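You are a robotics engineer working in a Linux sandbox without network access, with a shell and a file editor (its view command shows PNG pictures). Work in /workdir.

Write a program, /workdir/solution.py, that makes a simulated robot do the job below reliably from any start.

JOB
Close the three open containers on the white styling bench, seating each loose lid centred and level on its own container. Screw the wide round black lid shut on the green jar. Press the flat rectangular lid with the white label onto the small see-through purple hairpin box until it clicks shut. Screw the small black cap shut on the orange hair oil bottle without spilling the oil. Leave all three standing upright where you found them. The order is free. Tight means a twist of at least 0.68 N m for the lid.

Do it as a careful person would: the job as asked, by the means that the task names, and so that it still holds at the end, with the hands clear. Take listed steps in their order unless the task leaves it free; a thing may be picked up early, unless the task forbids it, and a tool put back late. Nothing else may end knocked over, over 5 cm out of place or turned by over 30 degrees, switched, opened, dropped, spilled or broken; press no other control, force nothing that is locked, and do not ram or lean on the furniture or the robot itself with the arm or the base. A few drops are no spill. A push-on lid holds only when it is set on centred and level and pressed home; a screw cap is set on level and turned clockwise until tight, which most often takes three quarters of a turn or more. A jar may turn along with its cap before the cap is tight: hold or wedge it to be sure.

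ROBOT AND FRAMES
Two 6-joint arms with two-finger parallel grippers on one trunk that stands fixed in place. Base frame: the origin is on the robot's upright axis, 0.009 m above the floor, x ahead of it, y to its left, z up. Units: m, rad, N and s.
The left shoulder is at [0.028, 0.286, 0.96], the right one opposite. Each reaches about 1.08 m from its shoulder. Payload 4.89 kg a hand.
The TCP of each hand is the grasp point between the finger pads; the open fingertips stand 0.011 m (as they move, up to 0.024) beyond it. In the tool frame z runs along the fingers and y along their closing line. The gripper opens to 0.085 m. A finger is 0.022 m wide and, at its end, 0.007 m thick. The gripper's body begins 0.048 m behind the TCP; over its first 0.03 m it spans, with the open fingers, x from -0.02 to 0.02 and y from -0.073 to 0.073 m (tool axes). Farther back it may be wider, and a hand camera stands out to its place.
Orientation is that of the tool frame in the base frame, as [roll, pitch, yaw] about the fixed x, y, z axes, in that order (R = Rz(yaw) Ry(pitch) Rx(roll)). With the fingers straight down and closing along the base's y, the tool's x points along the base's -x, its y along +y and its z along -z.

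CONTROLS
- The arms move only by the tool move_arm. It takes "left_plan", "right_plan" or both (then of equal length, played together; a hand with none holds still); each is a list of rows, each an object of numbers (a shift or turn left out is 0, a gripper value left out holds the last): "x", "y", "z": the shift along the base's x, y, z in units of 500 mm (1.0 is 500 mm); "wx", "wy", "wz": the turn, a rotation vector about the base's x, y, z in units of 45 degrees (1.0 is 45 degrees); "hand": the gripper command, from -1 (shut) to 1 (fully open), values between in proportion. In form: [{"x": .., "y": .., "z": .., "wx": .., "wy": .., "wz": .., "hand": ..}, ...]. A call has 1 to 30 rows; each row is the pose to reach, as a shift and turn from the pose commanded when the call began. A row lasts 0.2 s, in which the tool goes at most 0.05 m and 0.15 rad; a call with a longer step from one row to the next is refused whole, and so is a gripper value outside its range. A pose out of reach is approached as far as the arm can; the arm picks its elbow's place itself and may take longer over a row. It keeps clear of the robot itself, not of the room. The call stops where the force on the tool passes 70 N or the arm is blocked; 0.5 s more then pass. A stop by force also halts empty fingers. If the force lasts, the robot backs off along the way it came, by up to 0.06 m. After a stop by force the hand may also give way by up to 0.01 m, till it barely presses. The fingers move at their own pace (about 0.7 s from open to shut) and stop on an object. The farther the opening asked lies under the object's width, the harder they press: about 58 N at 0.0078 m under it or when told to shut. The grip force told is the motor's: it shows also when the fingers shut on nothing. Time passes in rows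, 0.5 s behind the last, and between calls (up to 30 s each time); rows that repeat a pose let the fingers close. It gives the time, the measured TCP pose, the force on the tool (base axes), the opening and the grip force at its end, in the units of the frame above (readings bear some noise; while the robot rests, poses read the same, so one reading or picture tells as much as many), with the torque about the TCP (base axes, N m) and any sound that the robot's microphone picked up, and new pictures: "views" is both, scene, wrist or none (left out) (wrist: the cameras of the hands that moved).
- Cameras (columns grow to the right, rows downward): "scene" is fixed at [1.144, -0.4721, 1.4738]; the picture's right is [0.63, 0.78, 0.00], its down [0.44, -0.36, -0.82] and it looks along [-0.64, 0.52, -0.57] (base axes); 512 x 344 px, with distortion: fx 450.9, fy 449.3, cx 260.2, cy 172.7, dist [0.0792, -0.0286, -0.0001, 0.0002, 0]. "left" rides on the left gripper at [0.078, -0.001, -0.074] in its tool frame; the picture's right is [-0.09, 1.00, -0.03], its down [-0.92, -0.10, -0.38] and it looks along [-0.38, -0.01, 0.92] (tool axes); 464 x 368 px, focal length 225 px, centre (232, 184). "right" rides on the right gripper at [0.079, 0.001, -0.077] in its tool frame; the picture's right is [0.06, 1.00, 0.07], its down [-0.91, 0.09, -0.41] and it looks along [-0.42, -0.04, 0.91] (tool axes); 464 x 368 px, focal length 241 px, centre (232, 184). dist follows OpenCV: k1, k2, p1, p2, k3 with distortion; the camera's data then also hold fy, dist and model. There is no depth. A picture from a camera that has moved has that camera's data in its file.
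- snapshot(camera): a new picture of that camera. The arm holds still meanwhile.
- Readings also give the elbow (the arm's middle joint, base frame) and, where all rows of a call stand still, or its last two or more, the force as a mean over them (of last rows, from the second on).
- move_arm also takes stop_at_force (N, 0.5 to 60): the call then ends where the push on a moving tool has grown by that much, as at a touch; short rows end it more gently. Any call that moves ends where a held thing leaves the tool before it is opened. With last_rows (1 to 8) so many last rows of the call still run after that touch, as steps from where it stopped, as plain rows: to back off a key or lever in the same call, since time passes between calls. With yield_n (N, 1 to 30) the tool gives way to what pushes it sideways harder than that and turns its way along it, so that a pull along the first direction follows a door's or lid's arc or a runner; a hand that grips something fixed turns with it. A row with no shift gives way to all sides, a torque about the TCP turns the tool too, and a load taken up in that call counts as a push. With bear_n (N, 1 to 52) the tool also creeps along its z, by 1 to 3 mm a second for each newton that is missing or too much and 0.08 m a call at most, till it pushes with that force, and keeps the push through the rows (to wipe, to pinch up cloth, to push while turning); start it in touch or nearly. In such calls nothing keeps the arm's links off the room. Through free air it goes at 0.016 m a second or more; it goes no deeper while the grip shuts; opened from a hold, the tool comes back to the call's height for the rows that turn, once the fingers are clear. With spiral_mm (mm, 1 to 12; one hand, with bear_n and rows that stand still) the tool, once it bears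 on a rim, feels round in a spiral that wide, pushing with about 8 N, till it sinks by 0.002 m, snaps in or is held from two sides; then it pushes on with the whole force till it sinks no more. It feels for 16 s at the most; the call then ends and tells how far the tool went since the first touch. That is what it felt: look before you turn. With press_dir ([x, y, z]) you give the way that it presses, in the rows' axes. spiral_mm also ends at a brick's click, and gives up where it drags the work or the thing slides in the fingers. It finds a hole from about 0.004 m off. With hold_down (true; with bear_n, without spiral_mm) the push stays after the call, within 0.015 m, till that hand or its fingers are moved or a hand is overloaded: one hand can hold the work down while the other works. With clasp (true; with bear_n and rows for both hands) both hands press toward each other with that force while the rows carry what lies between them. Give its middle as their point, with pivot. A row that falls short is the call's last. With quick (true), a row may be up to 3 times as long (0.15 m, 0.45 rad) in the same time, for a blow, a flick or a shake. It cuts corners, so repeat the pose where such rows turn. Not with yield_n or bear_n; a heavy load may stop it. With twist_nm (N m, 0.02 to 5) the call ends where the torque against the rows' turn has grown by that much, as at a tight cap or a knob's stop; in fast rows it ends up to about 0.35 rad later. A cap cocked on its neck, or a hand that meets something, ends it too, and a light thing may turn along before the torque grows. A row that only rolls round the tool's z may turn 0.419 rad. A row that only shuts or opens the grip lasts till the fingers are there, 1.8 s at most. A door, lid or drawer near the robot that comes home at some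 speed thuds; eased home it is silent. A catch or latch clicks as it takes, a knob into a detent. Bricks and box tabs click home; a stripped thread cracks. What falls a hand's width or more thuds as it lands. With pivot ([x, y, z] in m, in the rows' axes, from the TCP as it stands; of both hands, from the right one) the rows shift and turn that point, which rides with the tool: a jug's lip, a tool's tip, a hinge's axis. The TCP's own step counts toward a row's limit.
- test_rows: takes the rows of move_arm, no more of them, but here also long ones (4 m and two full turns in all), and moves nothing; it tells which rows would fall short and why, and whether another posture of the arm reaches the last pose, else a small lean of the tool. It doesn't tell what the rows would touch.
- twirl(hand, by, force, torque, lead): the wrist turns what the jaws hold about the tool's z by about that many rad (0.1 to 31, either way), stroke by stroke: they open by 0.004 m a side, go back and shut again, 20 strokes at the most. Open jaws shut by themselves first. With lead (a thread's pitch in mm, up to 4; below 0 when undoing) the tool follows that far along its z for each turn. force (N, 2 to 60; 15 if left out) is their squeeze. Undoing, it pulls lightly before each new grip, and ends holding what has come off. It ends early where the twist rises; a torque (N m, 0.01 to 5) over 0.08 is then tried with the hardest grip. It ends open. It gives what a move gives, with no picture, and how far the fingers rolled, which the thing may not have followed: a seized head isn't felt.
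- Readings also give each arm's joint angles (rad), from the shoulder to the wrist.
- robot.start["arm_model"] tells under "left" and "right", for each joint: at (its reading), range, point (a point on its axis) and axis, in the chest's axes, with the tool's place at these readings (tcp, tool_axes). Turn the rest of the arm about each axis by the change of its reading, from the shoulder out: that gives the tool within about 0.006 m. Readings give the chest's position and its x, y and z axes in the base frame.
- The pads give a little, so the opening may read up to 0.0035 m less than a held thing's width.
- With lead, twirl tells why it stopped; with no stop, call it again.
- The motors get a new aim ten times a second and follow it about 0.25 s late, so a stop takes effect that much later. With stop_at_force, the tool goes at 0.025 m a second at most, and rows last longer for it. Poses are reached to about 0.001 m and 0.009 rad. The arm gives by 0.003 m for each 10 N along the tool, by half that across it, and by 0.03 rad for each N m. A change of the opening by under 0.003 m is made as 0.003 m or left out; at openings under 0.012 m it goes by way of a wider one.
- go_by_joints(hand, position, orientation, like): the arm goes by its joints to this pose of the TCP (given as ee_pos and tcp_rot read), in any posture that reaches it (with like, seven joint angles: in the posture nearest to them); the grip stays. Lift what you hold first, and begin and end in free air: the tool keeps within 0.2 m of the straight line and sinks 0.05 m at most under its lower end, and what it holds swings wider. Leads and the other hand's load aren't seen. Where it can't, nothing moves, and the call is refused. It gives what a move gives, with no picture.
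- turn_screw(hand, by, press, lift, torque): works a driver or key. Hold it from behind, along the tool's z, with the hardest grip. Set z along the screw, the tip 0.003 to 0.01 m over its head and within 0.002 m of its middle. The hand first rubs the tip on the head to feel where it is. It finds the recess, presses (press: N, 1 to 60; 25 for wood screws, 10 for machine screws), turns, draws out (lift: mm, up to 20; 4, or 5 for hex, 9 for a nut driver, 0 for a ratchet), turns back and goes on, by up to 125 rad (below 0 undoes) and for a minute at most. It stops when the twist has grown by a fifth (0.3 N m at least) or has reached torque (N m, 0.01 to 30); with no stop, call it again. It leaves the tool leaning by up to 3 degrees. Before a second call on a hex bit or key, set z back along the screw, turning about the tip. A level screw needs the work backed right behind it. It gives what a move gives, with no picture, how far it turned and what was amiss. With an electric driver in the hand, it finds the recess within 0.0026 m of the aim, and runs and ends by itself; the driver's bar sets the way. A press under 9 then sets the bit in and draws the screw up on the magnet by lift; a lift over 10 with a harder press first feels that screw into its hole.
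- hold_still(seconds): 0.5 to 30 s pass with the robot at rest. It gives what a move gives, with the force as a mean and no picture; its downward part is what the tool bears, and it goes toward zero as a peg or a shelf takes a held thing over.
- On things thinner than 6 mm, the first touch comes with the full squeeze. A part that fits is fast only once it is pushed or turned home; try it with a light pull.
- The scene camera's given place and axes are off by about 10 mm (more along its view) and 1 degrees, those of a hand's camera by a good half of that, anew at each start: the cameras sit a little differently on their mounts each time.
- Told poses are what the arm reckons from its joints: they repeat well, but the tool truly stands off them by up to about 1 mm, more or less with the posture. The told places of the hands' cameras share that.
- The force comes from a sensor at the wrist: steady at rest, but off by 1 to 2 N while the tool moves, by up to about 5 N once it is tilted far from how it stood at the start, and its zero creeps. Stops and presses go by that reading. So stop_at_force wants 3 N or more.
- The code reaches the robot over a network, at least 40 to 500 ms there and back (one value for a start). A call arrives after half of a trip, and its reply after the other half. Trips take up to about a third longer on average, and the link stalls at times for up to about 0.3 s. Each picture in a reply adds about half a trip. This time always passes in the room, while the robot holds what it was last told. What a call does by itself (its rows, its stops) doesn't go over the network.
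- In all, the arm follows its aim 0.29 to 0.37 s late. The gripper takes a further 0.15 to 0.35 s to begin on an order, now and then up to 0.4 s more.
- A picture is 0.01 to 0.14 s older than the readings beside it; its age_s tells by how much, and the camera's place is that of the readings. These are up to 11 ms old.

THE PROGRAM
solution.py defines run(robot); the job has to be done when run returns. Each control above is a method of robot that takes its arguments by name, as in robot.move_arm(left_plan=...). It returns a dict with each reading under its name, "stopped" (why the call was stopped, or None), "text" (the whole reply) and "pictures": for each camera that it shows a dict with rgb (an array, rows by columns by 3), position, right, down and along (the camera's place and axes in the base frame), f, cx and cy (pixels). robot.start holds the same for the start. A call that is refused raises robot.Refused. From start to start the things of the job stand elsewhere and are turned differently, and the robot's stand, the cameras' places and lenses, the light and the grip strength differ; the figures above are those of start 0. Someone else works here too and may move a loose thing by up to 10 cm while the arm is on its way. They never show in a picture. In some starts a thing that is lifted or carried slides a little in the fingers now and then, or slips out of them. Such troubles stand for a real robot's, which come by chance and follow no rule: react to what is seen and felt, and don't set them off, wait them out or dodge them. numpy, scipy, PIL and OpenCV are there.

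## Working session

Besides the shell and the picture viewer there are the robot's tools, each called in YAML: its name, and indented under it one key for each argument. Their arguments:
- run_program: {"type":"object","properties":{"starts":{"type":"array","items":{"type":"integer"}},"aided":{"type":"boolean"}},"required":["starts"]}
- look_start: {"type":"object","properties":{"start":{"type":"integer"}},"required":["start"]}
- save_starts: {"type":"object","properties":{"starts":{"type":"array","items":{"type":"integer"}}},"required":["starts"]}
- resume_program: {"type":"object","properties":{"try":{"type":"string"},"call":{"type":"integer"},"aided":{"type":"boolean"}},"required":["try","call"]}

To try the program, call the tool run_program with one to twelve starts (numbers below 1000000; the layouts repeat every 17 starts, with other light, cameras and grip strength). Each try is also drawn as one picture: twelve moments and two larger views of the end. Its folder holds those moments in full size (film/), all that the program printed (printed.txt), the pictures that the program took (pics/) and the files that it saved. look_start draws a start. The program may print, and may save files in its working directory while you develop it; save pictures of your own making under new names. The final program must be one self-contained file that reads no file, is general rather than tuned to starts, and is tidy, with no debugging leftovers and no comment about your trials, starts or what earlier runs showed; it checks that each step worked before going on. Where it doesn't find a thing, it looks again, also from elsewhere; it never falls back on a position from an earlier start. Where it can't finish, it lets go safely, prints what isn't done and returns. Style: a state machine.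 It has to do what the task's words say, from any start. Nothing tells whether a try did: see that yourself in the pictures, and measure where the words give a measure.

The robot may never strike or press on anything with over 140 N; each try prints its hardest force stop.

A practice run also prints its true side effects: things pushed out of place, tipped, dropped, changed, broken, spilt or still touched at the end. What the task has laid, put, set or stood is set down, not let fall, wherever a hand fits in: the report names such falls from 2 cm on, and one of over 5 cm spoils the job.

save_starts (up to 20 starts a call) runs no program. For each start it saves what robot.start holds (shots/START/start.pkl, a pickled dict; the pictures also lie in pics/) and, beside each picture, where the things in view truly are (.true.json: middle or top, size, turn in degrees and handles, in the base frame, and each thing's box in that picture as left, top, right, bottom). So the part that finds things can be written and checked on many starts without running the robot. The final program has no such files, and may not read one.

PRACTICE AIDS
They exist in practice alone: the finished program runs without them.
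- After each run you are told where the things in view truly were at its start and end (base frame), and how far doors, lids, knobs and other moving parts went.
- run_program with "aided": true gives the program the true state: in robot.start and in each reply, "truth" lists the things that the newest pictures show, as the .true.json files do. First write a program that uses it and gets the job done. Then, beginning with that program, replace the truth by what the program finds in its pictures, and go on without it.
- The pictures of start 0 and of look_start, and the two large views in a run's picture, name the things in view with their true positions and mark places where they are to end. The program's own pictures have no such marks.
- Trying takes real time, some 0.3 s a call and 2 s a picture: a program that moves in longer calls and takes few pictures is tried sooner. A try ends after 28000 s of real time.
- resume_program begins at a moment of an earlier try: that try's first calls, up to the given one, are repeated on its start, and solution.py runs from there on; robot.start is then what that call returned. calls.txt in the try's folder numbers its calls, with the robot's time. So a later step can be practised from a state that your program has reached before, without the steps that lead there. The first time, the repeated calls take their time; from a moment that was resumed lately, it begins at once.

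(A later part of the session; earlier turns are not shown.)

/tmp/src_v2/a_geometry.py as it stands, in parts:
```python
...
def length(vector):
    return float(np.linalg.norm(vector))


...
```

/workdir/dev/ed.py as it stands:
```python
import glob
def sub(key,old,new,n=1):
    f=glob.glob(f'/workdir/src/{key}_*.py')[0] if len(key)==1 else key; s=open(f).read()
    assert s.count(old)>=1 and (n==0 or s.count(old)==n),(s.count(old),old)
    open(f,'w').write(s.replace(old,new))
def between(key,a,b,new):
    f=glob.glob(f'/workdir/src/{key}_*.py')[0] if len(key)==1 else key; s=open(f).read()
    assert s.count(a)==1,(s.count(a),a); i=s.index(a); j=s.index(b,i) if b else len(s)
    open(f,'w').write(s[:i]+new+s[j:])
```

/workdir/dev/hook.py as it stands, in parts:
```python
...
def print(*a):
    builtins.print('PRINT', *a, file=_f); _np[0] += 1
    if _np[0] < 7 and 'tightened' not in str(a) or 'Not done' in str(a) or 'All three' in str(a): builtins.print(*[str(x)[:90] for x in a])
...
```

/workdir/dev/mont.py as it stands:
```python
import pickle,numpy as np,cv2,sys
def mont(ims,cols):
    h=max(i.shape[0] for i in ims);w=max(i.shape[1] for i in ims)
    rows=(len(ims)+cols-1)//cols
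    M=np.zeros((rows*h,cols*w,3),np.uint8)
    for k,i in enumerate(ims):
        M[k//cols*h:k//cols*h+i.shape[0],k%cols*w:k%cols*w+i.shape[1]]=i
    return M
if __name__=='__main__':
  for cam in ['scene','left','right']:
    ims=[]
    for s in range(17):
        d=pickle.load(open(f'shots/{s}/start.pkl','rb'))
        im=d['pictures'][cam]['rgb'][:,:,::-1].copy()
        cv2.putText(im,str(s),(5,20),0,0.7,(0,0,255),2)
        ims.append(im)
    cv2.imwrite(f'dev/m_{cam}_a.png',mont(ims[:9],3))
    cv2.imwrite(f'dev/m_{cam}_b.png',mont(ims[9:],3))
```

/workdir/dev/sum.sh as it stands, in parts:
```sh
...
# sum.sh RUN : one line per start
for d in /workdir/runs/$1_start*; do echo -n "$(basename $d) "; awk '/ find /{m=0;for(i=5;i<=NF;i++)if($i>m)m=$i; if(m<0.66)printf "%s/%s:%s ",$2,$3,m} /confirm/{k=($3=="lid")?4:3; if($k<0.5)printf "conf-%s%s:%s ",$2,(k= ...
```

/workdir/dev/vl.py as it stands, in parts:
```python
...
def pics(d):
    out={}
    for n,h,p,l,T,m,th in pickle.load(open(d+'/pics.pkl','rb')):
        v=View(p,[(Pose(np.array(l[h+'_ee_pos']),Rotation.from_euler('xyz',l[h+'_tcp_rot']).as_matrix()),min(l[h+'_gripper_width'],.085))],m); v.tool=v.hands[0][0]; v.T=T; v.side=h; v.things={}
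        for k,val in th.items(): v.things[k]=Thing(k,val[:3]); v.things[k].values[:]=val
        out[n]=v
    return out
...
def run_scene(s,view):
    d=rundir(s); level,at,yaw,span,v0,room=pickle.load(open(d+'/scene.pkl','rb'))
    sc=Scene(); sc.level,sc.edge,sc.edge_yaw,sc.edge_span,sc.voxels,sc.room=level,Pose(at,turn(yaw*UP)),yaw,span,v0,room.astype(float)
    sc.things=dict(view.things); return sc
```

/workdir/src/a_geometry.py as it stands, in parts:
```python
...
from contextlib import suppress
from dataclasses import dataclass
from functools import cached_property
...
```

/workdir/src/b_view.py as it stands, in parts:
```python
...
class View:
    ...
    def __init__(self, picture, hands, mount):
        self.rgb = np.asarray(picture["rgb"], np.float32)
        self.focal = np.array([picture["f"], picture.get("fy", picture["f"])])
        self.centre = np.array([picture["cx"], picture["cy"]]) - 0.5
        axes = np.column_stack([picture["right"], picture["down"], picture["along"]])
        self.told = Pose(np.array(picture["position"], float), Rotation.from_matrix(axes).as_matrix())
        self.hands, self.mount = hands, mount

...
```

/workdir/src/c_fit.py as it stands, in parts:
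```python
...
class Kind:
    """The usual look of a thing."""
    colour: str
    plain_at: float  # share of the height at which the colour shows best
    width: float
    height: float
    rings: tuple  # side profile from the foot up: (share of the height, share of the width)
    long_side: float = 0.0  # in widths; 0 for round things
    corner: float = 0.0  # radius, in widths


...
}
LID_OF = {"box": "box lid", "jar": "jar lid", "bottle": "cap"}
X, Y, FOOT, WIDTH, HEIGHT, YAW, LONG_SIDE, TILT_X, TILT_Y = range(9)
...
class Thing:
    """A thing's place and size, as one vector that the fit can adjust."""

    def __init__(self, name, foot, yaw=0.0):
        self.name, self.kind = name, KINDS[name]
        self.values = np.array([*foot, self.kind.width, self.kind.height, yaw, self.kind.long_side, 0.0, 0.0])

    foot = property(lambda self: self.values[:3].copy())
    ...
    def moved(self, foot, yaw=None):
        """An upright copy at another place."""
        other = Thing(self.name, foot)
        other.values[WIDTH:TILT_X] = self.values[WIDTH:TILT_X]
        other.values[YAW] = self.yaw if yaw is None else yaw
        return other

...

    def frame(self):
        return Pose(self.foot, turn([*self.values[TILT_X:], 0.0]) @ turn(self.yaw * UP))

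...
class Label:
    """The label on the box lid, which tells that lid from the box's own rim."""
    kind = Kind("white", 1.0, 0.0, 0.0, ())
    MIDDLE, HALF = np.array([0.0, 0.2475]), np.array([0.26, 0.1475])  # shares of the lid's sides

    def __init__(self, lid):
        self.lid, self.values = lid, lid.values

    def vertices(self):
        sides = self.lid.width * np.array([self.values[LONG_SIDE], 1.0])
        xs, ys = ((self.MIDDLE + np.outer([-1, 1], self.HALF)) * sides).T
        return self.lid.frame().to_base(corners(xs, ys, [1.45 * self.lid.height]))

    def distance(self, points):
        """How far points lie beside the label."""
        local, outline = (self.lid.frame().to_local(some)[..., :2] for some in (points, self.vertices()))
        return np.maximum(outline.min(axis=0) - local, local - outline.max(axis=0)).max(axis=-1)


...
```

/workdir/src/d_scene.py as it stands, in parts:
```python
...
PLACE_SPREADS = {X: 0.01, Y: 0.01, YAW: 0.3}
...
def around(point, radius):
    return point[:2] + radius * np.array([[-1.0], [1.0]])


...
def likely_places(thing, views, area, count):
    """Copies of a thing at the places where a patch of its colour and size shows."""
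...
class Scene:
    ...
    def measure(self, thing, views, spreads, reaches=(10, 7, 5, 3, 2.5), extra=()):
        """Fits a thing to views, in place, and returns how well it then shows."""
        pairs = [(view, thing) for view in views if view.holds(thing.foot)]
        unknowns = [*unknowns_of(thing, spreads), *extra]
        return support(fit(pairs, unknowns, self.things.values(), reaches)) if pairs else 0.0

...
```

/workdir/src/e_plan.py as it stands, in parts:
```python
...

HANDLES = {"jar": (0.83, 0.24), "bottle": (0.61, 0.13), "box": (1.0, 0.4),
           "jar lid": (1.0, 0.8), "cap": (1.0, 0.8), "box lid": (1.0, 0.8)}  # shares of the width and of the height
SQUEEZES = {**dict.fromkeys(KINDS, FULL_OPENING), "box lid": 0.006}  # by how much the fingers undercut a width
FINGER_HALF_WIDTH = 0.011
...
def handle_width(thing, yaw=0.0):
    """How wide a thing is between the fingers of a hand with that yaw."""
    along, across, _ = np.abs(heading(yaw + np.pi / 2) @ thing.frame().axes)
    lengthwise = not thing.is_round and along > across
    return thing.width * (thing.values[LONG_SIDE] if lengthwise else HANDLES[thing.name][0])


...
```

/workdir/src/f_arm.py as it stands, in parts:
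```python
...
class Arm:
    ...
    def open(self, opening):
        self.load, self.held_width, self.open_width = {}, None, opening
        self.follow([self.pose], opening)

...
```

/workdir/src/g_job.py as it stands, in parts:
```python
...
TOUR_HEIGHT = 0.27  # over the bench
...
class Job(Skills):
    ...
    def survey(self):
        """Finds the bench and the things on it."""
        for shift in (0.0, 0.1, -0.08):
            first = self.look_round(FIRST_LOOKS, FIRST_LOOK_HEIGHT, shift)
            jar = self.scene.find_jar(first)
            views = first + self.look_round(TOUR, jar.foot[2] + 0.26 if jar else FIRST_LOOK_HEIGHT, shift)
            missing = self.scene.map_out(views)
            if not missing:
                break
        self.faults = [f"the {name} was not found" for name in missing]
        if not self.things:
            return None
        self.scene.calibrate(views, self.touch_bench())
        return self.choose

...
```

```bash
cd /workdir && python3 - <<'E'
import sys; sys.path.insert(0,'dev')
from ed import *
sub('g','jar.foot[2] + 0.26 if jar','jar.foot[2] + TOUR_HEIGHT if jar')
sub('a','from dataclasses import dataclass','from dataclasses import dataclass, replace')
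sub('c','''    def __init__(self, name, foot, yaw=0.0):
        self.name, self.kind = name, KINDS[name]
        self.values = np.array([*foot, self.kind.width, self.kind.height, yaw, self.kind.long_side, 0.0, 0.0])
''','''    def __init__(self, name, foot, kind=None):
        self.name, self.kind = name, kind or KINDS[name]
        self.values = np.array([*foot, self.kind.width, self.kind.height, 0.0, self.kind.long_side, 0.0, 0.0])
''')
sub('c','other = Thing(self.name, foot)','other = Thing(self.name, foot, self.kind)')
sub('c','''    def frame(self):
''','''    def topped_with(self, lid):
        """This container with its screw lid on, as one thing."""
        height = self.height + LID_TOP
        rim = height - lid.height
        rings = [(level * self.height / height, share) for level, share in self.kind.rings if level * self.height < rim]
        rings += [((rim + level * lid.height) / height, share * lid.width / self.width)
                  for level, share in lid.kind.rings]
        handle = lid.width / self.width, lid.kind.handle[1] * lid.height / height
        return Thing(self.name, self.foot, Kind("black", 0.93, self.width, height, handle, tuple(rings)))

    def frame(self):
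''')
between('c','''    rings: tuple  #''','''LID_OF =''','''    handle: tuple  # the upper end by which it is taken: (share of the width, share of the height)
    rings: tuple  # side profile from the foot up: (share of the height, share of the width)
    long_side: float = 0.0  # in widths; 0 for round things
    corner: float = 0.0  # radius, in widths


KINDS = {
    "jar": Kind("green", 0.6, 0.080, 0.0538, (0.83, 0.24), (
        (0, .88), (.07, .99), (.25, 1.005), (.42, 1), (.57, .93), (.68, .85), (.74, .86), (.8, .82), (1, .845))),
    "bottle": Kind("orange", 0.6, 0.0422, 0.130, (0.61, 0.13), (
        (0, .85), (.025, .98), (.62, .99), (.7, .92), (.83, .62), (.86, .6), (1, .63))),
    "jar lid": Kind("black", 0.6, 0.0735, 0.0152, (1.0, 0.8), ((0, 1), (.92, 1), (1, .96))),
    "cap": Kind("black", 0.6, 0.0318, 0.0205, (1.0, 0.8), ((0, .99), (.94, .99), (1, .95))),
    "box lid": Kind("purple", 0.6, 0.0483, 0.0050, (1.0, 0.8), ((0, .975), (1, 1)), 1.603, 0.075),
    "box": Kind("purple", 0.95, 0.0463, 0.0400, (1.0, 0.4), ((0, .93), (.05, 1), (1, 1)), 1.627, 0.14),
}
LID_TOP = 0.004  # how much a screw lid adds to the height of its container
''')
sub('c','Kind("white", 1.0, 0.0, 0.0, ())','replace(KINDS["box lid"], colour="white")')
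between('e','HANDLES = ','SQUEEZES =','')
sub('e','HANDLES[thing.name]','thing.kind.handle',0)
sub('g','HANDLES[thing.name]','thing.kind.handle',0)
E
cat > dev/h5.py <<'E'
from vl import *
for d in sorted(glob.glob('/workdir/runs/02[06]_start*')):
    L=open(d+'/out.txt').read().split('\n'); P=pics(d); c={}
    for i,l in enumerate(L):
        if 'STATE take_home' in l:
            name=l.split()[-1]; c[name]=c.get(name,0)+1
            if c[name]>2: continue
            j=next(k for k in range(i+1,len(L)) if 'STATE' in L[k]); ns=[int(x.split()[0][1:]) for x in L[i:j] if ' look ' in x]
            out=[]
            for g in [ns[:2]]+([[ns[-3]],[ns[-2]]] if any('gripped' in x for x in L[i:j]) else []):
                V=[P[n] for n in g]; sc=run_scene(d.split('/')[-1],V[0]); lid=sc.things.pop(LID_OF[name]); T=V[-1].T[name]
                t=sc.things[name].topped_with(lid); mk=sc.measure(t,V,PLACE_SPREADS)
                out.append(f"{mk:.2f} e{length(t.foot[:2]-T['centre'][:2])*1e3:.1f}")
                if len(g)==2:
                    lp=likely_places(t,V,around(t.foot,.16),5); out.append('rank%s'%[k for k,q in enumerate(lp) if length(q.foot-t.foot)<.01])
            print(d[14:].replace('_start',':'),name,*out,end=' | ')
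    print()
E
cd dev; python3 h5.py
```

```text
020:13 jar 0.89 e0.3 rank[0] 0.78 e0.3 0.75 e0.1 | 020:13 jar 0.70 e1.2 rank[0] | 020:13 bottle 0.61 e0.5 rank[0] 0.53 e0.5 0.70 e0.1 | 020:13 bottle 0.55 e0.6 rank[0] | 
020:15 jar 0.80 e0.7 rank[0] 0.74 e0.4 0.70 e0.3 | 020:15 jar 0.61 e1.8 rank[0] | 020:15 bottle 0.59 e0.7 rank[0] 0.70 e0.8 0.75 e0.9 | 020:15 bottle 0.39 e1.5 rank[0] | 
020:4 jar 0.80 e0.9 rank[0] 0.65 e0.5 0.62 e0.3 | 020:4 jar 0.79 e0.6 rank[0] | 020:4 bottle 0.54 e0.4 rank[0] 0.56 e0.8 0.53 e0.2 | 020:4 bottle 0.35 e1.2 rank[0] | 
020:9 jar 0.91 e0.4 rank[0] 0.77 e0.6 0.76 e0.4 | 020:9 jar 0.85 e0.1 rank[0] | 020:9 bottle 0.62 e0.5 rank[0] 0.66 e0.3 0.64 e0.5 | 020:9 bottle 0.45 e1.1 rank[0] | 
026:102 jar 0.82 e0.6 rank[0] 0.79 e0.2 0.75 e0.3 | 026:102 jar 0.72 e1.3 rank[0] | 026:102 bottle 0.60 e0.4 rank[0] 0.58 e0.7 0.71 e0.8 | 026:102 bottle 0.36 e0.5 rank[0] | 
026:103 jar 0.84 e0.7 rank[0] 0.91 e0.5 0.79 e0.7 | 026:103 jar 0.80 e1.0 rank[0] | 026:103 bottle 0.59 e0.4 rank[0] 0.71 e0.9 0.69 e0.3 | 026:103 bottle 0.40 e1.5 rank[0] | 
026:104 jar 0.77 e0.8 rank[0] 0.81 e1.3 0.79 e1.2 | 026:104 jar 0.67 e1.0 rank[0] | 026:104 bottle 0.58 e0.3 rank[0] 0.61 e0.4 0.55 e0.5 | 026:104 bottle 0.38 e1.0 rank[0] | 
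026:106 jar 0.72 e1.3 rank[0] 0.74 e0.7 0.65 e0.1 | 026:106 jar 0.54 e1.2 rank[0] | 026:106 bottle 0.52 e1.0 rank[0] 0.52 e0.8 0.47 e0.8 | 026:106 bottle 0.27 e1.9 rank[0] | 


026:109 jar 0.79 e0.6 rank[0] 0.92 e0.9 0.88 e1.0 | 026:109 jar 0.81 e1.0 rank[0] | 026:109 bottle 0.33 e1.9 rank[0] | 
026:110 jar 0.82 e0.6 rank[0] 0.76 e1.0 0.63 e1.0 | 026:110 jar 0.56 e0.8 rank[0] | 026:110 bottle 0.34 e1.3 rank[0] 0.61 e1.6 0.58 e2.5 | 026:110 bottle 0.31 e2.1 rank[0] | 
026:112 jar 0.84 e0.9 rank[0] 0.79 e1.2 0.78 e0.5 | 026:112 jar 0.82 e1.1 rank[0] | 026:112 bottle 0.63 e0.1 rank[0] 0.67 e0.4 0.62 e1.1 | 026:112 bottle 0.43 e1.1 rank[0] | 
```

```bash
cd /workdir && ls && ls dev src && wc -l src/*.py && cat src/a_geometry.py src/b_view.py
```

```text
dev
pics
runs
shots
solution.py
src
start0
dev:
a.png
e1.py
e2.py
e3.py
e4.py
e5.py
e6.py
e7.py
e8.py
ed.py
h1.py
h2.py
h3.py
h4.py
h5.py
hook.py
inj.py
lay.py
m_left_a.png
m_left_b.png
m_right_a.png
m_right_b.png
m_scene_a.png
m_scene_b.png
mk.sh
mont.py
moved.py
o.sh
p1.py
show.py
sum.sh
t1.py
t2.py
t3.py
t4.py
tr.py
v10.py
v3.py
v4.py
v5.py
v6.py
v7.py
v8.py
v9.py
vl.py
xlib.py

src:
a_geometry.py
b_view.py
c_fit.py
d_scene.py
e_plan.py
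f_arm.py
g_job.py
  161 src/a_geometry.py
  115 src/b_view.py
  262 src/c_fit.py
  241 src/d_scene.py
  339 src/e_plan.py
  127 src/f_arm.py
  571 src/g_job.py
 1816 total
import re
from contextlib import suppress
from dataclasses import dataclass, replace
from functools import cached_property
from itertools import product

import cv2
import numpy as np
from scipy import ndimage, sparse
from scipy.sparse.csgraph import dijkstra
from scipy.spatial.transform import Rotation

# --------------------------------------------------------------------------
# Geometry of the arms and hands
# --------------------------------------------------------------------------

SIDE = {"left": 1.0, "right": -1.0}
OTHER = {"left": "right", "right": "left"}
UP = np.array([0.0, 0.0, 1.0])
FULL_OPENING = 0.085
CAMERA_PLACE = np.array([0.082, 0.0, -0.082])  # in the tool frame
ARM_BASE = np.array([0.06, -0.42, 0.96])  # the left arm is the mirror image
UPPER_ARM, FOREARM, WRIST_OFFSET, WRIST_LINK, TOOL_LENGTH = 0.425, 0.392, 0.134, 0.1, 0.242


class Setback(Exception):
    """A step did not work."""


def turn(vector):
    return cv2.Rodrigues(np.asarray(vector, float))[0]


def turn_between(first, second):
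    return Rotation.from_matrix(second @ first.T).as_rotvec()


def wrap(angle, period=2 * np.pi):
    return (angle + period / 2) % period - period / 2


def heading(angle):
    return np.stack([np.cos(angle), np.sin(angle), np.zeros_like(angle)], axis=-1)


def length(vector):
    return float(np.linalg.norm(vector))


def attitude(yaw, lean=0.0, toward=None):
    """Axes of a hand that points down, turned by `yaw`, then leaned toward `toward` (else toward `yaw`)."""
    down = np.column_stack([-heading(yaw), heading(yaw + np.pi / 2), -UP])
    return turn(lean * heading((yaw if toward is None else toward) - np.pi / 2)) @ down


@dataclass(frozen=True)
class Pose:
    at: np.ndarray
    axes: np.ndarray

    @property
    def swing(self):
        """The turn that takes a hand from pointing down to pointing this way."""
        x, y, z = self.axes[:, 2]
        return np.arctan2(np.hypot(x, y), -z) * heading(np.arctan2(y, x) - np.pi / 2)

    @property
    def yaw(self):
        x, y, _ = turn(-self.swing) @ self.axes[:, 1]
        return float(np.arctan2(-x, y))

    def shifted(self, shift):
        return Pose(self.at + shift, self.axes)

    def raised(self, rise):
        return self.shifted(rise * UP)

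    def backed(self, distance):
        return self.shifted(-distance * self.axes[:, 2])

    def to_base(self, points):
        return self.at + points @ self.axes.T

    def to_local(self, points):
        return (points - self.at) @ self.axes

    def relative(self, frame):
        """A frame as seen from this pose."""
        return Pose(self.to_local(frame.at), self.axes.T @ frame.axes)

    def carrying(self, relative):
        """Where a frame is that rides with this pose."""
        return Pose(self.to_base(relative.at), self.axes @ relative.axes)

    def holding(self, relative):
        """The pose from which this frame is seen as `relative`."""
        axes = self.axes @ relative.axes.T
        return Pose(self.at - axes @ relative.at, axes)

    def toward(self, other, step, step_angle):
        """Evenly spaced poses up to and including `other`. The wrist never rolls through its end stop."""
        swing, yaw = self.swing, self.yaw
        shift, tilt, roll = other.at - self.at, other.swing - swing, other.yaw - yaw
        count = int(max(1, np.ceil(length(shift) / step), np.ceil((length(tilt) + abs(roll)) / step_angle)))
        return [Pose(self.at + share * shift, turn(swing + share * tilt) @ attitude(yaw + share * roll))
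                for share in np.arange(1, count + 1) / count]


def arm_base(side):
    return ARM_BASE * [1, -SIDE[side], 1]


def bearing(side, point):
    """The direction in which an arm reaches for a point."""
    way = point - arm_base(side)
    return float(np.arctan2(way[1], way[0]))


def arm_joints(side, pose):
    """Places of the elbow and the three wrist joints, and whether the pose is in reach.

    `pose.at` may be a whole array of points.
    """
    mirror = np.array([1.0, -SIDE[side], 1.0])
    tool_x, tool_z = pose.axes[:, 0] * mirror, pose.axes[:, 2] * mirror
    third = pose.at * mirror - TOOL_LENGTH * tool_z - ARM_BASE
    radius = np.hypot(third[..., 0], third[..., 1])
    pan = np.arctan2(third[..., 1], third[..., 0]) - np.arcsin(WRIST_OFFSET / np.maximum(radius, WRIST_OFFSET))
    ahead, inward = heading(pan), heading(pan + np.pi / 2)
    pitch = np.arctan2(ahead @ tool_z, -tool_z[2])
    link = np.cos(pitch)[..., None] * ahead + np.sin(pitch)[..., None] * UP
    second = third - WRIST_LINK * link
    first = second - WRIST_OFFSET * inward
    span = np.linalg.norm(first, axis=-1)
    bend = np.arccos(np.clip((span ** 2 - UPPER_ARM ** 2 - FOREARM ** 2) / (2 * UPPER_ARM * FOREARM), -1, 1))
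    lift = (np.arctan2(np.sum(first * ahead, axis=-1), first[..., 2])
            - np.arctan2(FOREARM * np.sin(bend), UPPER_ARM + FOREARM * np.cos(bend)))
    elbow = UPPER_ARM * (np.sin(lift)[..., None] * ahead + np.cos(lift)[..., None] * UP)
    in_reach = ((radius > 0.25) & (span > 0.27) & (span < UPPER_ARM + FOREARM - 0.008)
                & (np.abs(inward @ tool_z) < 0.9) & (lift + bend + pitch < 4.68) & (link @ tool_x < 0.96))
    return (np.stack([elbow, first, second, third], axis=-2) + ARM_BASE) * mirror, in_reach


def reaches(side, pose):
    return arm_joints(side, pose)[1]


def within_reach(side, pose):
    """The pose, drawn back toward the shoulder as far as needed."""
    for distance in np.arange(0, 0.3, 0.01):
        nearer = pose.shifted(-distance * heading(bearing(side, pose.at)))
        if reaches(side, nearer):
            return nearer
    return pose


def fingertip(opening):
    """How far the fingertips stand beyond the TCP at an opening."""
    return float(np.sqrt(0.0571 ** 2 - (opening / 2 - 0.0051) ** 2)) - 0.0325


# --------------------------------------------------------------------------
# Pictures
# --------------------------------------------------------------------------

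def corners(xs, ys, zs):
    return np.array([[x, y, z] for x in xs for y in ys for z in zs])


def finger_blocks(opening, pad):
    """Convex blocks, in the tool frame, that cover the fingers and the palm."""
    tip, half = fingertip(opening), opening / 2
    blocks = [corners((-0.02, 0.018 + pad), (-0.045, 0.045), (-0.07, -0.047 + pad))]
    for sign in (-1, 1):
        end = corners((-0.011 - pad, 0.011 + pad), (half - pad, half + 0.014 + pad), (tip - 0.038, tip + pad))
        joint = corners((-0.02, 0.02 + pad), (half - pad, half + 0.033 + pad), (tip - 0.036 + pad,))
        root = corners((-0.02, 0.02 + pad), (0.0, 0.075), (-0.07,))
        blocks += [end * [1, sign, 1], np.vstack([joint, root]) * [1, sign, 1]]
    return blocks


def sample(image, pixels, outside=np.nan):
    """Values of an image at sub-pixel places."""
    flat = np.ascontiguousarray(pixels, np.float32).reshape(-1, pixels.shape[-2], 2)
    values = cv2.remap(image.astype(np.float32, copy=False), flat, None, cv2.INTER_LINEAR,
                       borderMode=cv2.BORDER_CONSTANT, borderValue=(outside,) * 4)
    return values.reshape(pixels.shape[:-1] + image.shape[2:])


def filled(mask):
    return mask | ndimage.binary_fill_holes(ndimage.binary_closing(mask, iterations=2))


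class View:
    """A picture from a hand camera.

    `hands` are the poses and openings of the hands in sight; `mount` is the camera's correction, shared by its views.
    """

    def __init__(self, picture, hands, mount):
        self.rgb = np.asarray(picture["rgb"], np.float32)
        self.focal = np.array([picture["f"], picture.get("fy", picture["f"])])
        self.centre = np.array([picture["cx"], picture["cy"]]) - 0.5
        axes = np.column_stack([picture["right"], picture["down"], picture["along"]])
        self.told = Pose(np.array(picture["position"], float), Rotation.from_matrix(axes).as_matrix())
        self.hands, self.mount = hands, mount

    @property
    def camera(self):
        return Pose(self.told.to_base(self.mount[:3]), self.told.axes @ turn(self.mount[3:]))

    def project(self, points):
        local = self.camera.to_local(points)
        return self.centre + self.focal * local[..., :2] / np.maximum(local[..., 2:], 0.005)

    def holds(self, point):
        """Whether a point lies in the picture and near enough to be measured."""
        inside = np.abs(self.project(point) - self.centre) < self.centre
        way = self.told.at - point
        return bool(inside.all()) and length(way) < max(0.6, 1.7 * way[2])

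    def cover(self, blocks):
        """Mask of the pixels that some convex blocks cover."""
        mask = np.zeros(self.rgb.shape[:2], np.uint8)
        for block in blocks:
            pixels = np.clip(self.project(block), -20000, 20000)
            cv2.fillConvexPoly(mask, cv2.convexHull(np.round(pixels).astype(np.int32)), 1)
        return mask > 0

    def fingers(self):
        pad = 0.0015 if self.mount.any() else 0.008
        return self.cover(pose.to_base(block) for pose, opening in self.hands for block in finger_blocks(opening, pad))

    @cached_property
    def glare(self):
        return cv2.GaussianBlur(self.rgb, (0, 0), 1.0).max(axis=2) > 249

    @cached_property
    def tone(self):
        """Colours relative to the white of the bench."""
        smooth = cv2.GaussianBlur(self.rgb, (0, 0), 0.7)
        light = np.where(self.glare, 0, smooth.mean(axis=2))
        low, high = np.percentile(light, [78, 96])
        white = np.median(smooth[(light >= low) & (light <= high)], axis=0)
        return smooth / np.maximum(white, 1.0)

    @cached_property
    def tints(self):
        """For each colour, an image that is high on things of that colour and low on the bench."""
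        red, green, blue = np.moveaxis(self.tone, 2, 0)
        return {"black": 1 - (red + green + blue) / 3,
                "green": 3 * (green - red) + 0.3 * (1 - red),
                "orange": 2 * (red - blue),
                "white": 1.5 * green,
                "purple": 4 * (red + blue - 2 * green) * ~self.glare + 1.5 * (1 - green)}

    @cached_property
    def masks(self):
        """For each colour, how surely a pixel has it."""
        tone = cv2.GaussianBlur(self.tone, (0, 0), 0.8)
        light = tone.mean(axis=2)
        red, green, blue = np.moveaxis(tone, 2, 0) / (light + 0.06)
        spread = np.ptp(tone, axis=2) / (light + 0.06)
        pale = ~ndimage.binary_dilation(spread > 0.25, iterations=3) & (light > 0.4) & ~self.glare
        return {"black": (light < 0.4) & (spread < 0.35),
                "green": filled((green - red > 0.18) & (green - blue > 0.13)),
                "orange": filled((red - green > 0.13) & (green - blue > 0.16)),
                "purple": np.clip((np.minimum(red + 0.01, blue) - green) / 0.04, 0, 1) * pale,
                "bare": (light > 0.62) & (spread < 0.2),
                "light": np.minimum(light, 1)}

    def shows(self, mask, points):
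        """The value of a mask where each point lies in the picture; NaN where it is out of sight."""
        return sample(np.where(self.fingers(), np.nan, self.masks[mask]), self.project(points))
```

```bash
cd /workdir && cat src/c_fit.py
```

```text
# --------------------------------------------------------------------------
# The things of the job, and fitting their outlines to pictures
# --------------------------------------------------------------------------

@dataclass(frozen=True)
class Kind:
    """The usual look of a thing."""
    colour: str
    plain_at: float  # share of the height at which the colour shows best
    width: float
    height: float
    handle: tuple  # the upper end by which it is taken: (share of the width, share of the height)
    rings: tuple  # side profile from the foot up: (share of the height, share of the width)
    long_side: float = 0.0  # in widths; 0 for round things
    corner: float = 0.0  # radius, in widths


KINDS = {
    "jar": Kind("green", 0.6, 0.080, 0.0538, (0.83, 0.24), (
        (0, .88), (.07, .99), (.25, 1.005), (.42, 1), (.57, .93), (.68, .85), (.74, .86), (.8, .82), (1, .845))),
    "bottle": Kind("orange", 0.6, 0.0422, 0.130, (0.61, 0.13), (
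        (0, .85), (.025, .98), (.62, .99), (.7, .92), (.83, .62), (.86, .6), (1, .63))),
    "jar lid": Kind("black", 0.6, 0.0735, 0.0152, (1.0, 0.8), ((0, 1), (.92, 1), (1, .96))),
    "cap": Kind("black", 0.6, 0.0318, 0.0205, (1.0, 0.8), ((0, .99), (.94, .99), (1, .95))),
    "box lid": Kind("purple", 0.6, 0.0483, 0.0050, (1.0, 0.8), ((0, .975), (1, 1)), 1.603, 0.075),
    "box": Kind("purple", 0.95, 0.0463, 0.0400, (1.0, 0.4), ((0, .93), (.05, 1), (1, 1)), 1.627, 0.14),
}
LID_TOP = 0.004  # how much a screw lid adds to the height of its container
LID_OF = {"box": "box lid", "jar": "jar lid", "bottle": "cap"}
X, Y, FOOT, WIDTH, HEIGHT, YAW, LONG_SIDE, TILT_X, TILT_Y = range(9)
RING_POINTS = 32
RING_WAYS = np.array([heading(2 * np.pi * (k + 0.5) / RING_POINTS)[:2] for k in range(RING_POINTS)])


class Thing:
    """A thing's place and size, as one vector that the fit can adjust."""

    def __init__(self, name, foot, kind=None):
        self.name, self.kind = name, kind or KINDS[name]
        self.values = np.array([*foot, self.kind.width, self.kind.height, 0.0, self.kind.long_side, 0.0, 0.0])

    foot = property(lambda self: self.values[:3].copy())
    top = property(lambda self: self.foot + self.height * UP)
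    middle = property(lambda self: self.frame().to_base(self.height / 2 * UP))
    lowest = property(lambda self: float(self.vertices()[:, 2].min()))
    width = property(lambda self: float(self.values[WIDTH]))
    height = property(lambda self: float(self.values[HEIGHT]))
    yaw = property(lambda self: float(self.values[YAW]))
    tilt = property(lambda self: length(self.values[TILT_X:]))
    tilt_axis = property(lambda self: heading(np.arctan2(self.values[TILT_Y], self.values[TILT_X])))
    is_upside_down = property(lambda self: self.tilt > np.pi / 2)
    is_round = property(lambda self: not self.kind.long_side)
    radius = property(lambda self: self.width / 2 * float(np.hypot(1.0, self.values[LONG_SIDE])))

    def moved(self, foot, yaw=None):
        """An upright copy at another place."""
        other = Thing(self.name, foot, self.kind)
        other.values[WIDTH:TILT_X] = self.values[WIDTH:TILT_X]
        other.values[YAW] = self.yaw if yaw is None else yaw
        return other

    def placed(self, frame):
        """A copy in any attitude."""
        upside_down = Pose(frame.at, frame.axes * [-1, 1, -1])
        other = self.moved(frame.at, upside_down.yaw)
        other.values[TILT_X:] = upside_down.swing[:2]
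        return other

    def tipped(self, tilt):
        """A copy turned about its middle."""
        axes = turn(tilt) @ self.frame().axes
        return self.placed(Pose(self.middle - self.height / 2 * axes[:, 2], axes))

    def laid_flat(self, level):
        """A copy that lies flat at a height, on the face that is now the lower one."""
        x, y, _ = self.frame().axes[:, 0]
        upright = self.moved([*self.middle[:2], level], np.arctan2(y, x))
        return upright.tipped(np.pi * heading(upright.yaw)) if self.is_upside_down else upright

    def topped_with(self, lid):
        """This container with its screw lid on, as one thing."""
        height = self.height + LID_TOP
        rim = height - lid.height
        rings = [(level * self.height / height, share) for level, share in self.kind.rings if level * self.height < rim]
        rings += [((rim + level * lid.height) / height, share * lid.width / self.width)
                  for level, share in lid.kind.rings]
        handle = lid.width / self.width, lid.kind.handle[1] * lid.height / height
        return Thing(self.name, self.foot, Kind("black", 0.93, self.width, height, handle, tuple(rings)))

    def frame(self):
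        return Pose(self.foot, turn([*self.values[TILT_X:], 0.0]) @ turn(self.yaw * UP))

    def vertices(self):
        levels, shares = np.array(self.kind.rings).T
        half = shares[:, None, None] * self.width / 2
        if self.is_round:
            flat = half * RING_WAYS
        else:
            corner = self.kind.corner * self.width
            extra = np.array([(self.values[LONG_SIDE] - 1) * self.width / 2, 0.0])
            flat = np.sign(RING_WAYS) * (half + extra - corner) + corner * RING_WAYS
        heights = np.repeat(levels * self.height, RING_POINTS)
        return self.frame().to_base(np.column_stack([flat.reshape(-1, 2), heights]))

    def spheres(self):
        """Points all over the thing, as spheres without a radius."""
        points = self.vertices()[1::3]
        return np.column_stack([points, np.zeros(len(points))])

    def distance(self, points):
        """About how far points lie outside the thing."""
        local = self.frame().to_local(points)
        if self.is_round:
            levels, shares = np.array(self.kind.rings).T
            beside = np.hypot(local[..., 0], local[..., 1])
            beside = beside - np.interp(local[..., 2] / self.height, levels, shares) * self.width / 2
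        else:
            gap = np.abs(local[..., :2]) - np.array([self.values[LONG_SIDE], 1.0]) * self.width / 2
            beside = np.linalg.norm(np.maximum(gap, 0), axis=-1) + np.minimum(gap.max(axis=-1), 0)
        above = np.maximum(local[..., 2] - self.height, -local[..., 2] - 0.01)
        return np.hypot(np.maximum(beside, 0), np.maximum(above, 0)) + np.minimum(np.maximum(beside, above), 0)


class Label:
    """The label on the box lid, which tells that lid from the box's own rim."""
    kind = replace(KINDS["box lid"], colour="white")
    MIDDLE, HALF = np.array([0.0, 0.2475]), np.array([0.26, 0.1475])  # shares of the lid's sides

    def __init__(self, lid):
        self.lid, self.values = lid, lid.values

    def vertices(self):
        sides = self.lid.width * np.array([self.values[LONG_SIDE], 1.0])
        xs, ys = ((self.MIDDLE + np.outer([-1, 1], self.HALF)) * sides).T
        return self.lid.frame().to_base(corners(xs, ys, [1.45 * self.lid.height]))

    def distance(self, points):
        """How far points lie beside the label."""
        local, outline = (self.lid.frame().to_local(some)[..., :2] for some in (points, self.vertices()))
        return np.maximum(outline.min(axis=0) - local, local - outline.max(axis=0)).max(axis=-1)


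class Outline:
    """The edge points that a view shows near a thing's expected outline."""

    def __init__(self, view, thing, hidden, reach):
        self.view, self.thing = view, thing
        pixels = view.project(thing.vertices())
        first = cv2.convexHull(pixels.astype(np.float32), returnPoints=False)[:, 0]
        second = np.roll(first, -1)
        sides = pixels[second] - pixels[first]
        spans = np.linalg.norm(sides, axis=1) + 1e-9
        ends = np.cumsum(spans)
        spots = np.linspace(0, ends[-1], int(np.clip(ends[-1] / 2.5, 16, 120)), endpoint=False)
        side = np.searchsorted(ends, spots, side="right")
        first, second = first[side], second[side]
        share = (1 - (ends[side] - spots) / spans[side])[:, None]
        expected = pixels[first] + share * sides[side]
        normals = sides[side][:, ::-1] * [1, -1] / spans[side][:, None]
        normals *= np.sign(np.sum(normals * (expected - pixels.mean(axis=0)), axis=1))[:, None]

        steps = np.arange(-reach - 1.5, reach + 1.6, 0.5)
        probes = expected[:, None] + steps[:, None] * normals[:, None]
        profile = sample(view.tints[thing.kind.colour], probes)
        usable = np.abs(first // RING_POINTS - second // RING_POINTS) <= 1
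        usable &= np.isfinite(profile).all(axis=1)
        usable &= sample(hidden, probes[:, np.abs(steps) < 2], 1.0).max(axis=1) < 0.5
        fall = np.nan_to_num(profile[:, :-4] - profile[:, 4:])
        steps = steps[2:-2]
        best = 1 + np.argmax((fall * (1 - 0.3 * (steps / reach) ** 2))[:, 1:-1], axis=1)
        before, peak, after = (fall[np.arange(len(best)), best + k] for k in (-1, 0, 1))
        offset = steps[best] + 0.25 * (after - before) / np.maximum(2 * peak - before - after, 1e-6)
        found = usable & (peak > 0.05) & (peak >= np.maximum(before, after))

        self.in_view, self.usable = float(usable.mean()), int(usable.sum())
        self.first, self.second, self.share = first[found], second[found], share[found]
        self.normals = normals[found]
        self.edge = (expected + offset[:, None] * normals)[found]

    def misfit(self):
        """How many pixels the thing's outline now lies outside each edge point."""
        vertices = self.thing.vertices()
        points = vertices[self.first] * (1 - self.share) + vertices[self.second] * self.share
        return np.sum((self.view.project(points) - self.edge) * self.normals, axis=1)

    def support(self):
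        """The share of the visible outline that lies on an edge."""
        return float(np.sum(np.abs(self.misfit()) < 1.2) / max(self.usable, 1))


class Unknown:
    """One number to fit. It may stand in several vectors; `spread` says how far it may stray."""

    def __init__(self, vectors, index, spread, change=0.0):
        self.vectors, self.index, self.spread, self.change = vectors, index, spread, change

    def add(self, amount):
        self.change += amount
        for vector in self.vectors:
            vector[self.index] += amount

    def affects(self, outline):
        return any(v is outline.thing.values or v is outline.view.mount for v in self.vectors)


def unknowns_of(thing, spreads):
    return [Unknown([thing.values], index, spread) for index, spread in spreads.items()
            if not (thing.is_round and index in (YAW, LONG_SIDE))]


def adjust(outlines, unknowns, tolerance):
    """One robust Gauss-Newton step, in units of each unknown's spread."""
    slopes, misfits = [], []
    for outline in outlines:
        misfit = outline.misfit()
        slope = np.zeros((len(misfit), len(unknowns)))
        for column, unknown in enumerate(unknowns):
            if unknown.affects(outline):
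                unknown.add(1e-3 * unknown.spread)
                slope[:, column] = (outline.misfit() - misfit) / 1e-3
                unknown.add(-1e-3 * unknown.spread)
        slopes.append(slope)
        misfits.append(misfit)
    slope, misfit = np.vstack(slopes), np.concatenate(misfits)
    strayed = np.array([unknown.change / unknown.spread for unknown in unknowns])
    step = np.zeros(len(unknowns))
    for _ in range(8):
        weight = (1 + ((misfit + slope @ step) / tolerance) ** 2) ** -2 / tolerance ** 2
        weighted = slope.T * weight
        step = -np.linalg.solve(weighted @ slope + np.eye(len(step)), weighted @ misfit + strayed)
    for unknown, amount in zip(unknowns, step):
        unknown.add(amount * unknown.spread)


def fit(pairs, unknowns, others=(), reaches=(10, 10, 7, 5, 3, 2.5, 2.5)):
    """Fits the unknowns to (view, thing) pairs and returns the outlines as they then lie."""
    def in_front(thing):
        return [other.vertices() for other in others
                if other.name != thing.name and other.kind.colour != "purple" and other.top[2] > thing.top[2]]

    def parts(thing):
        return [thing, Label(thing)] if thing.name == "box lid" and not thing.is_upside_down else [thing]

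    def outlines(reach):
        return [Outline(view, part, mask, reach) for (view, thing), mask in zip(pairs, hidden) for part in parts(thing)]

    hidden = [(view.fingers() | view.cover(in_front(thing))).astype(np.float32) for view, thing in pairs]
    for reach in reaches:
        adjust(outlines(reach), unknowns, 0.4 * reach)
    return outlines(2.5)


def support(outlines):
    """How well a thing, and its label, show in the better half of those views that hold a fair part of it."""
    def support_of(kind):
        shares = sorted(outline.support() for outline in outlines
                        if outline.thing.kind is kind and outline.in_view > 0.25)
        return float(np.mean(shares[(len(shares) - 1) // 2:])) if shares else 0.0

    return min(support_of(outline.thing.kind) for outline in outlines)
```

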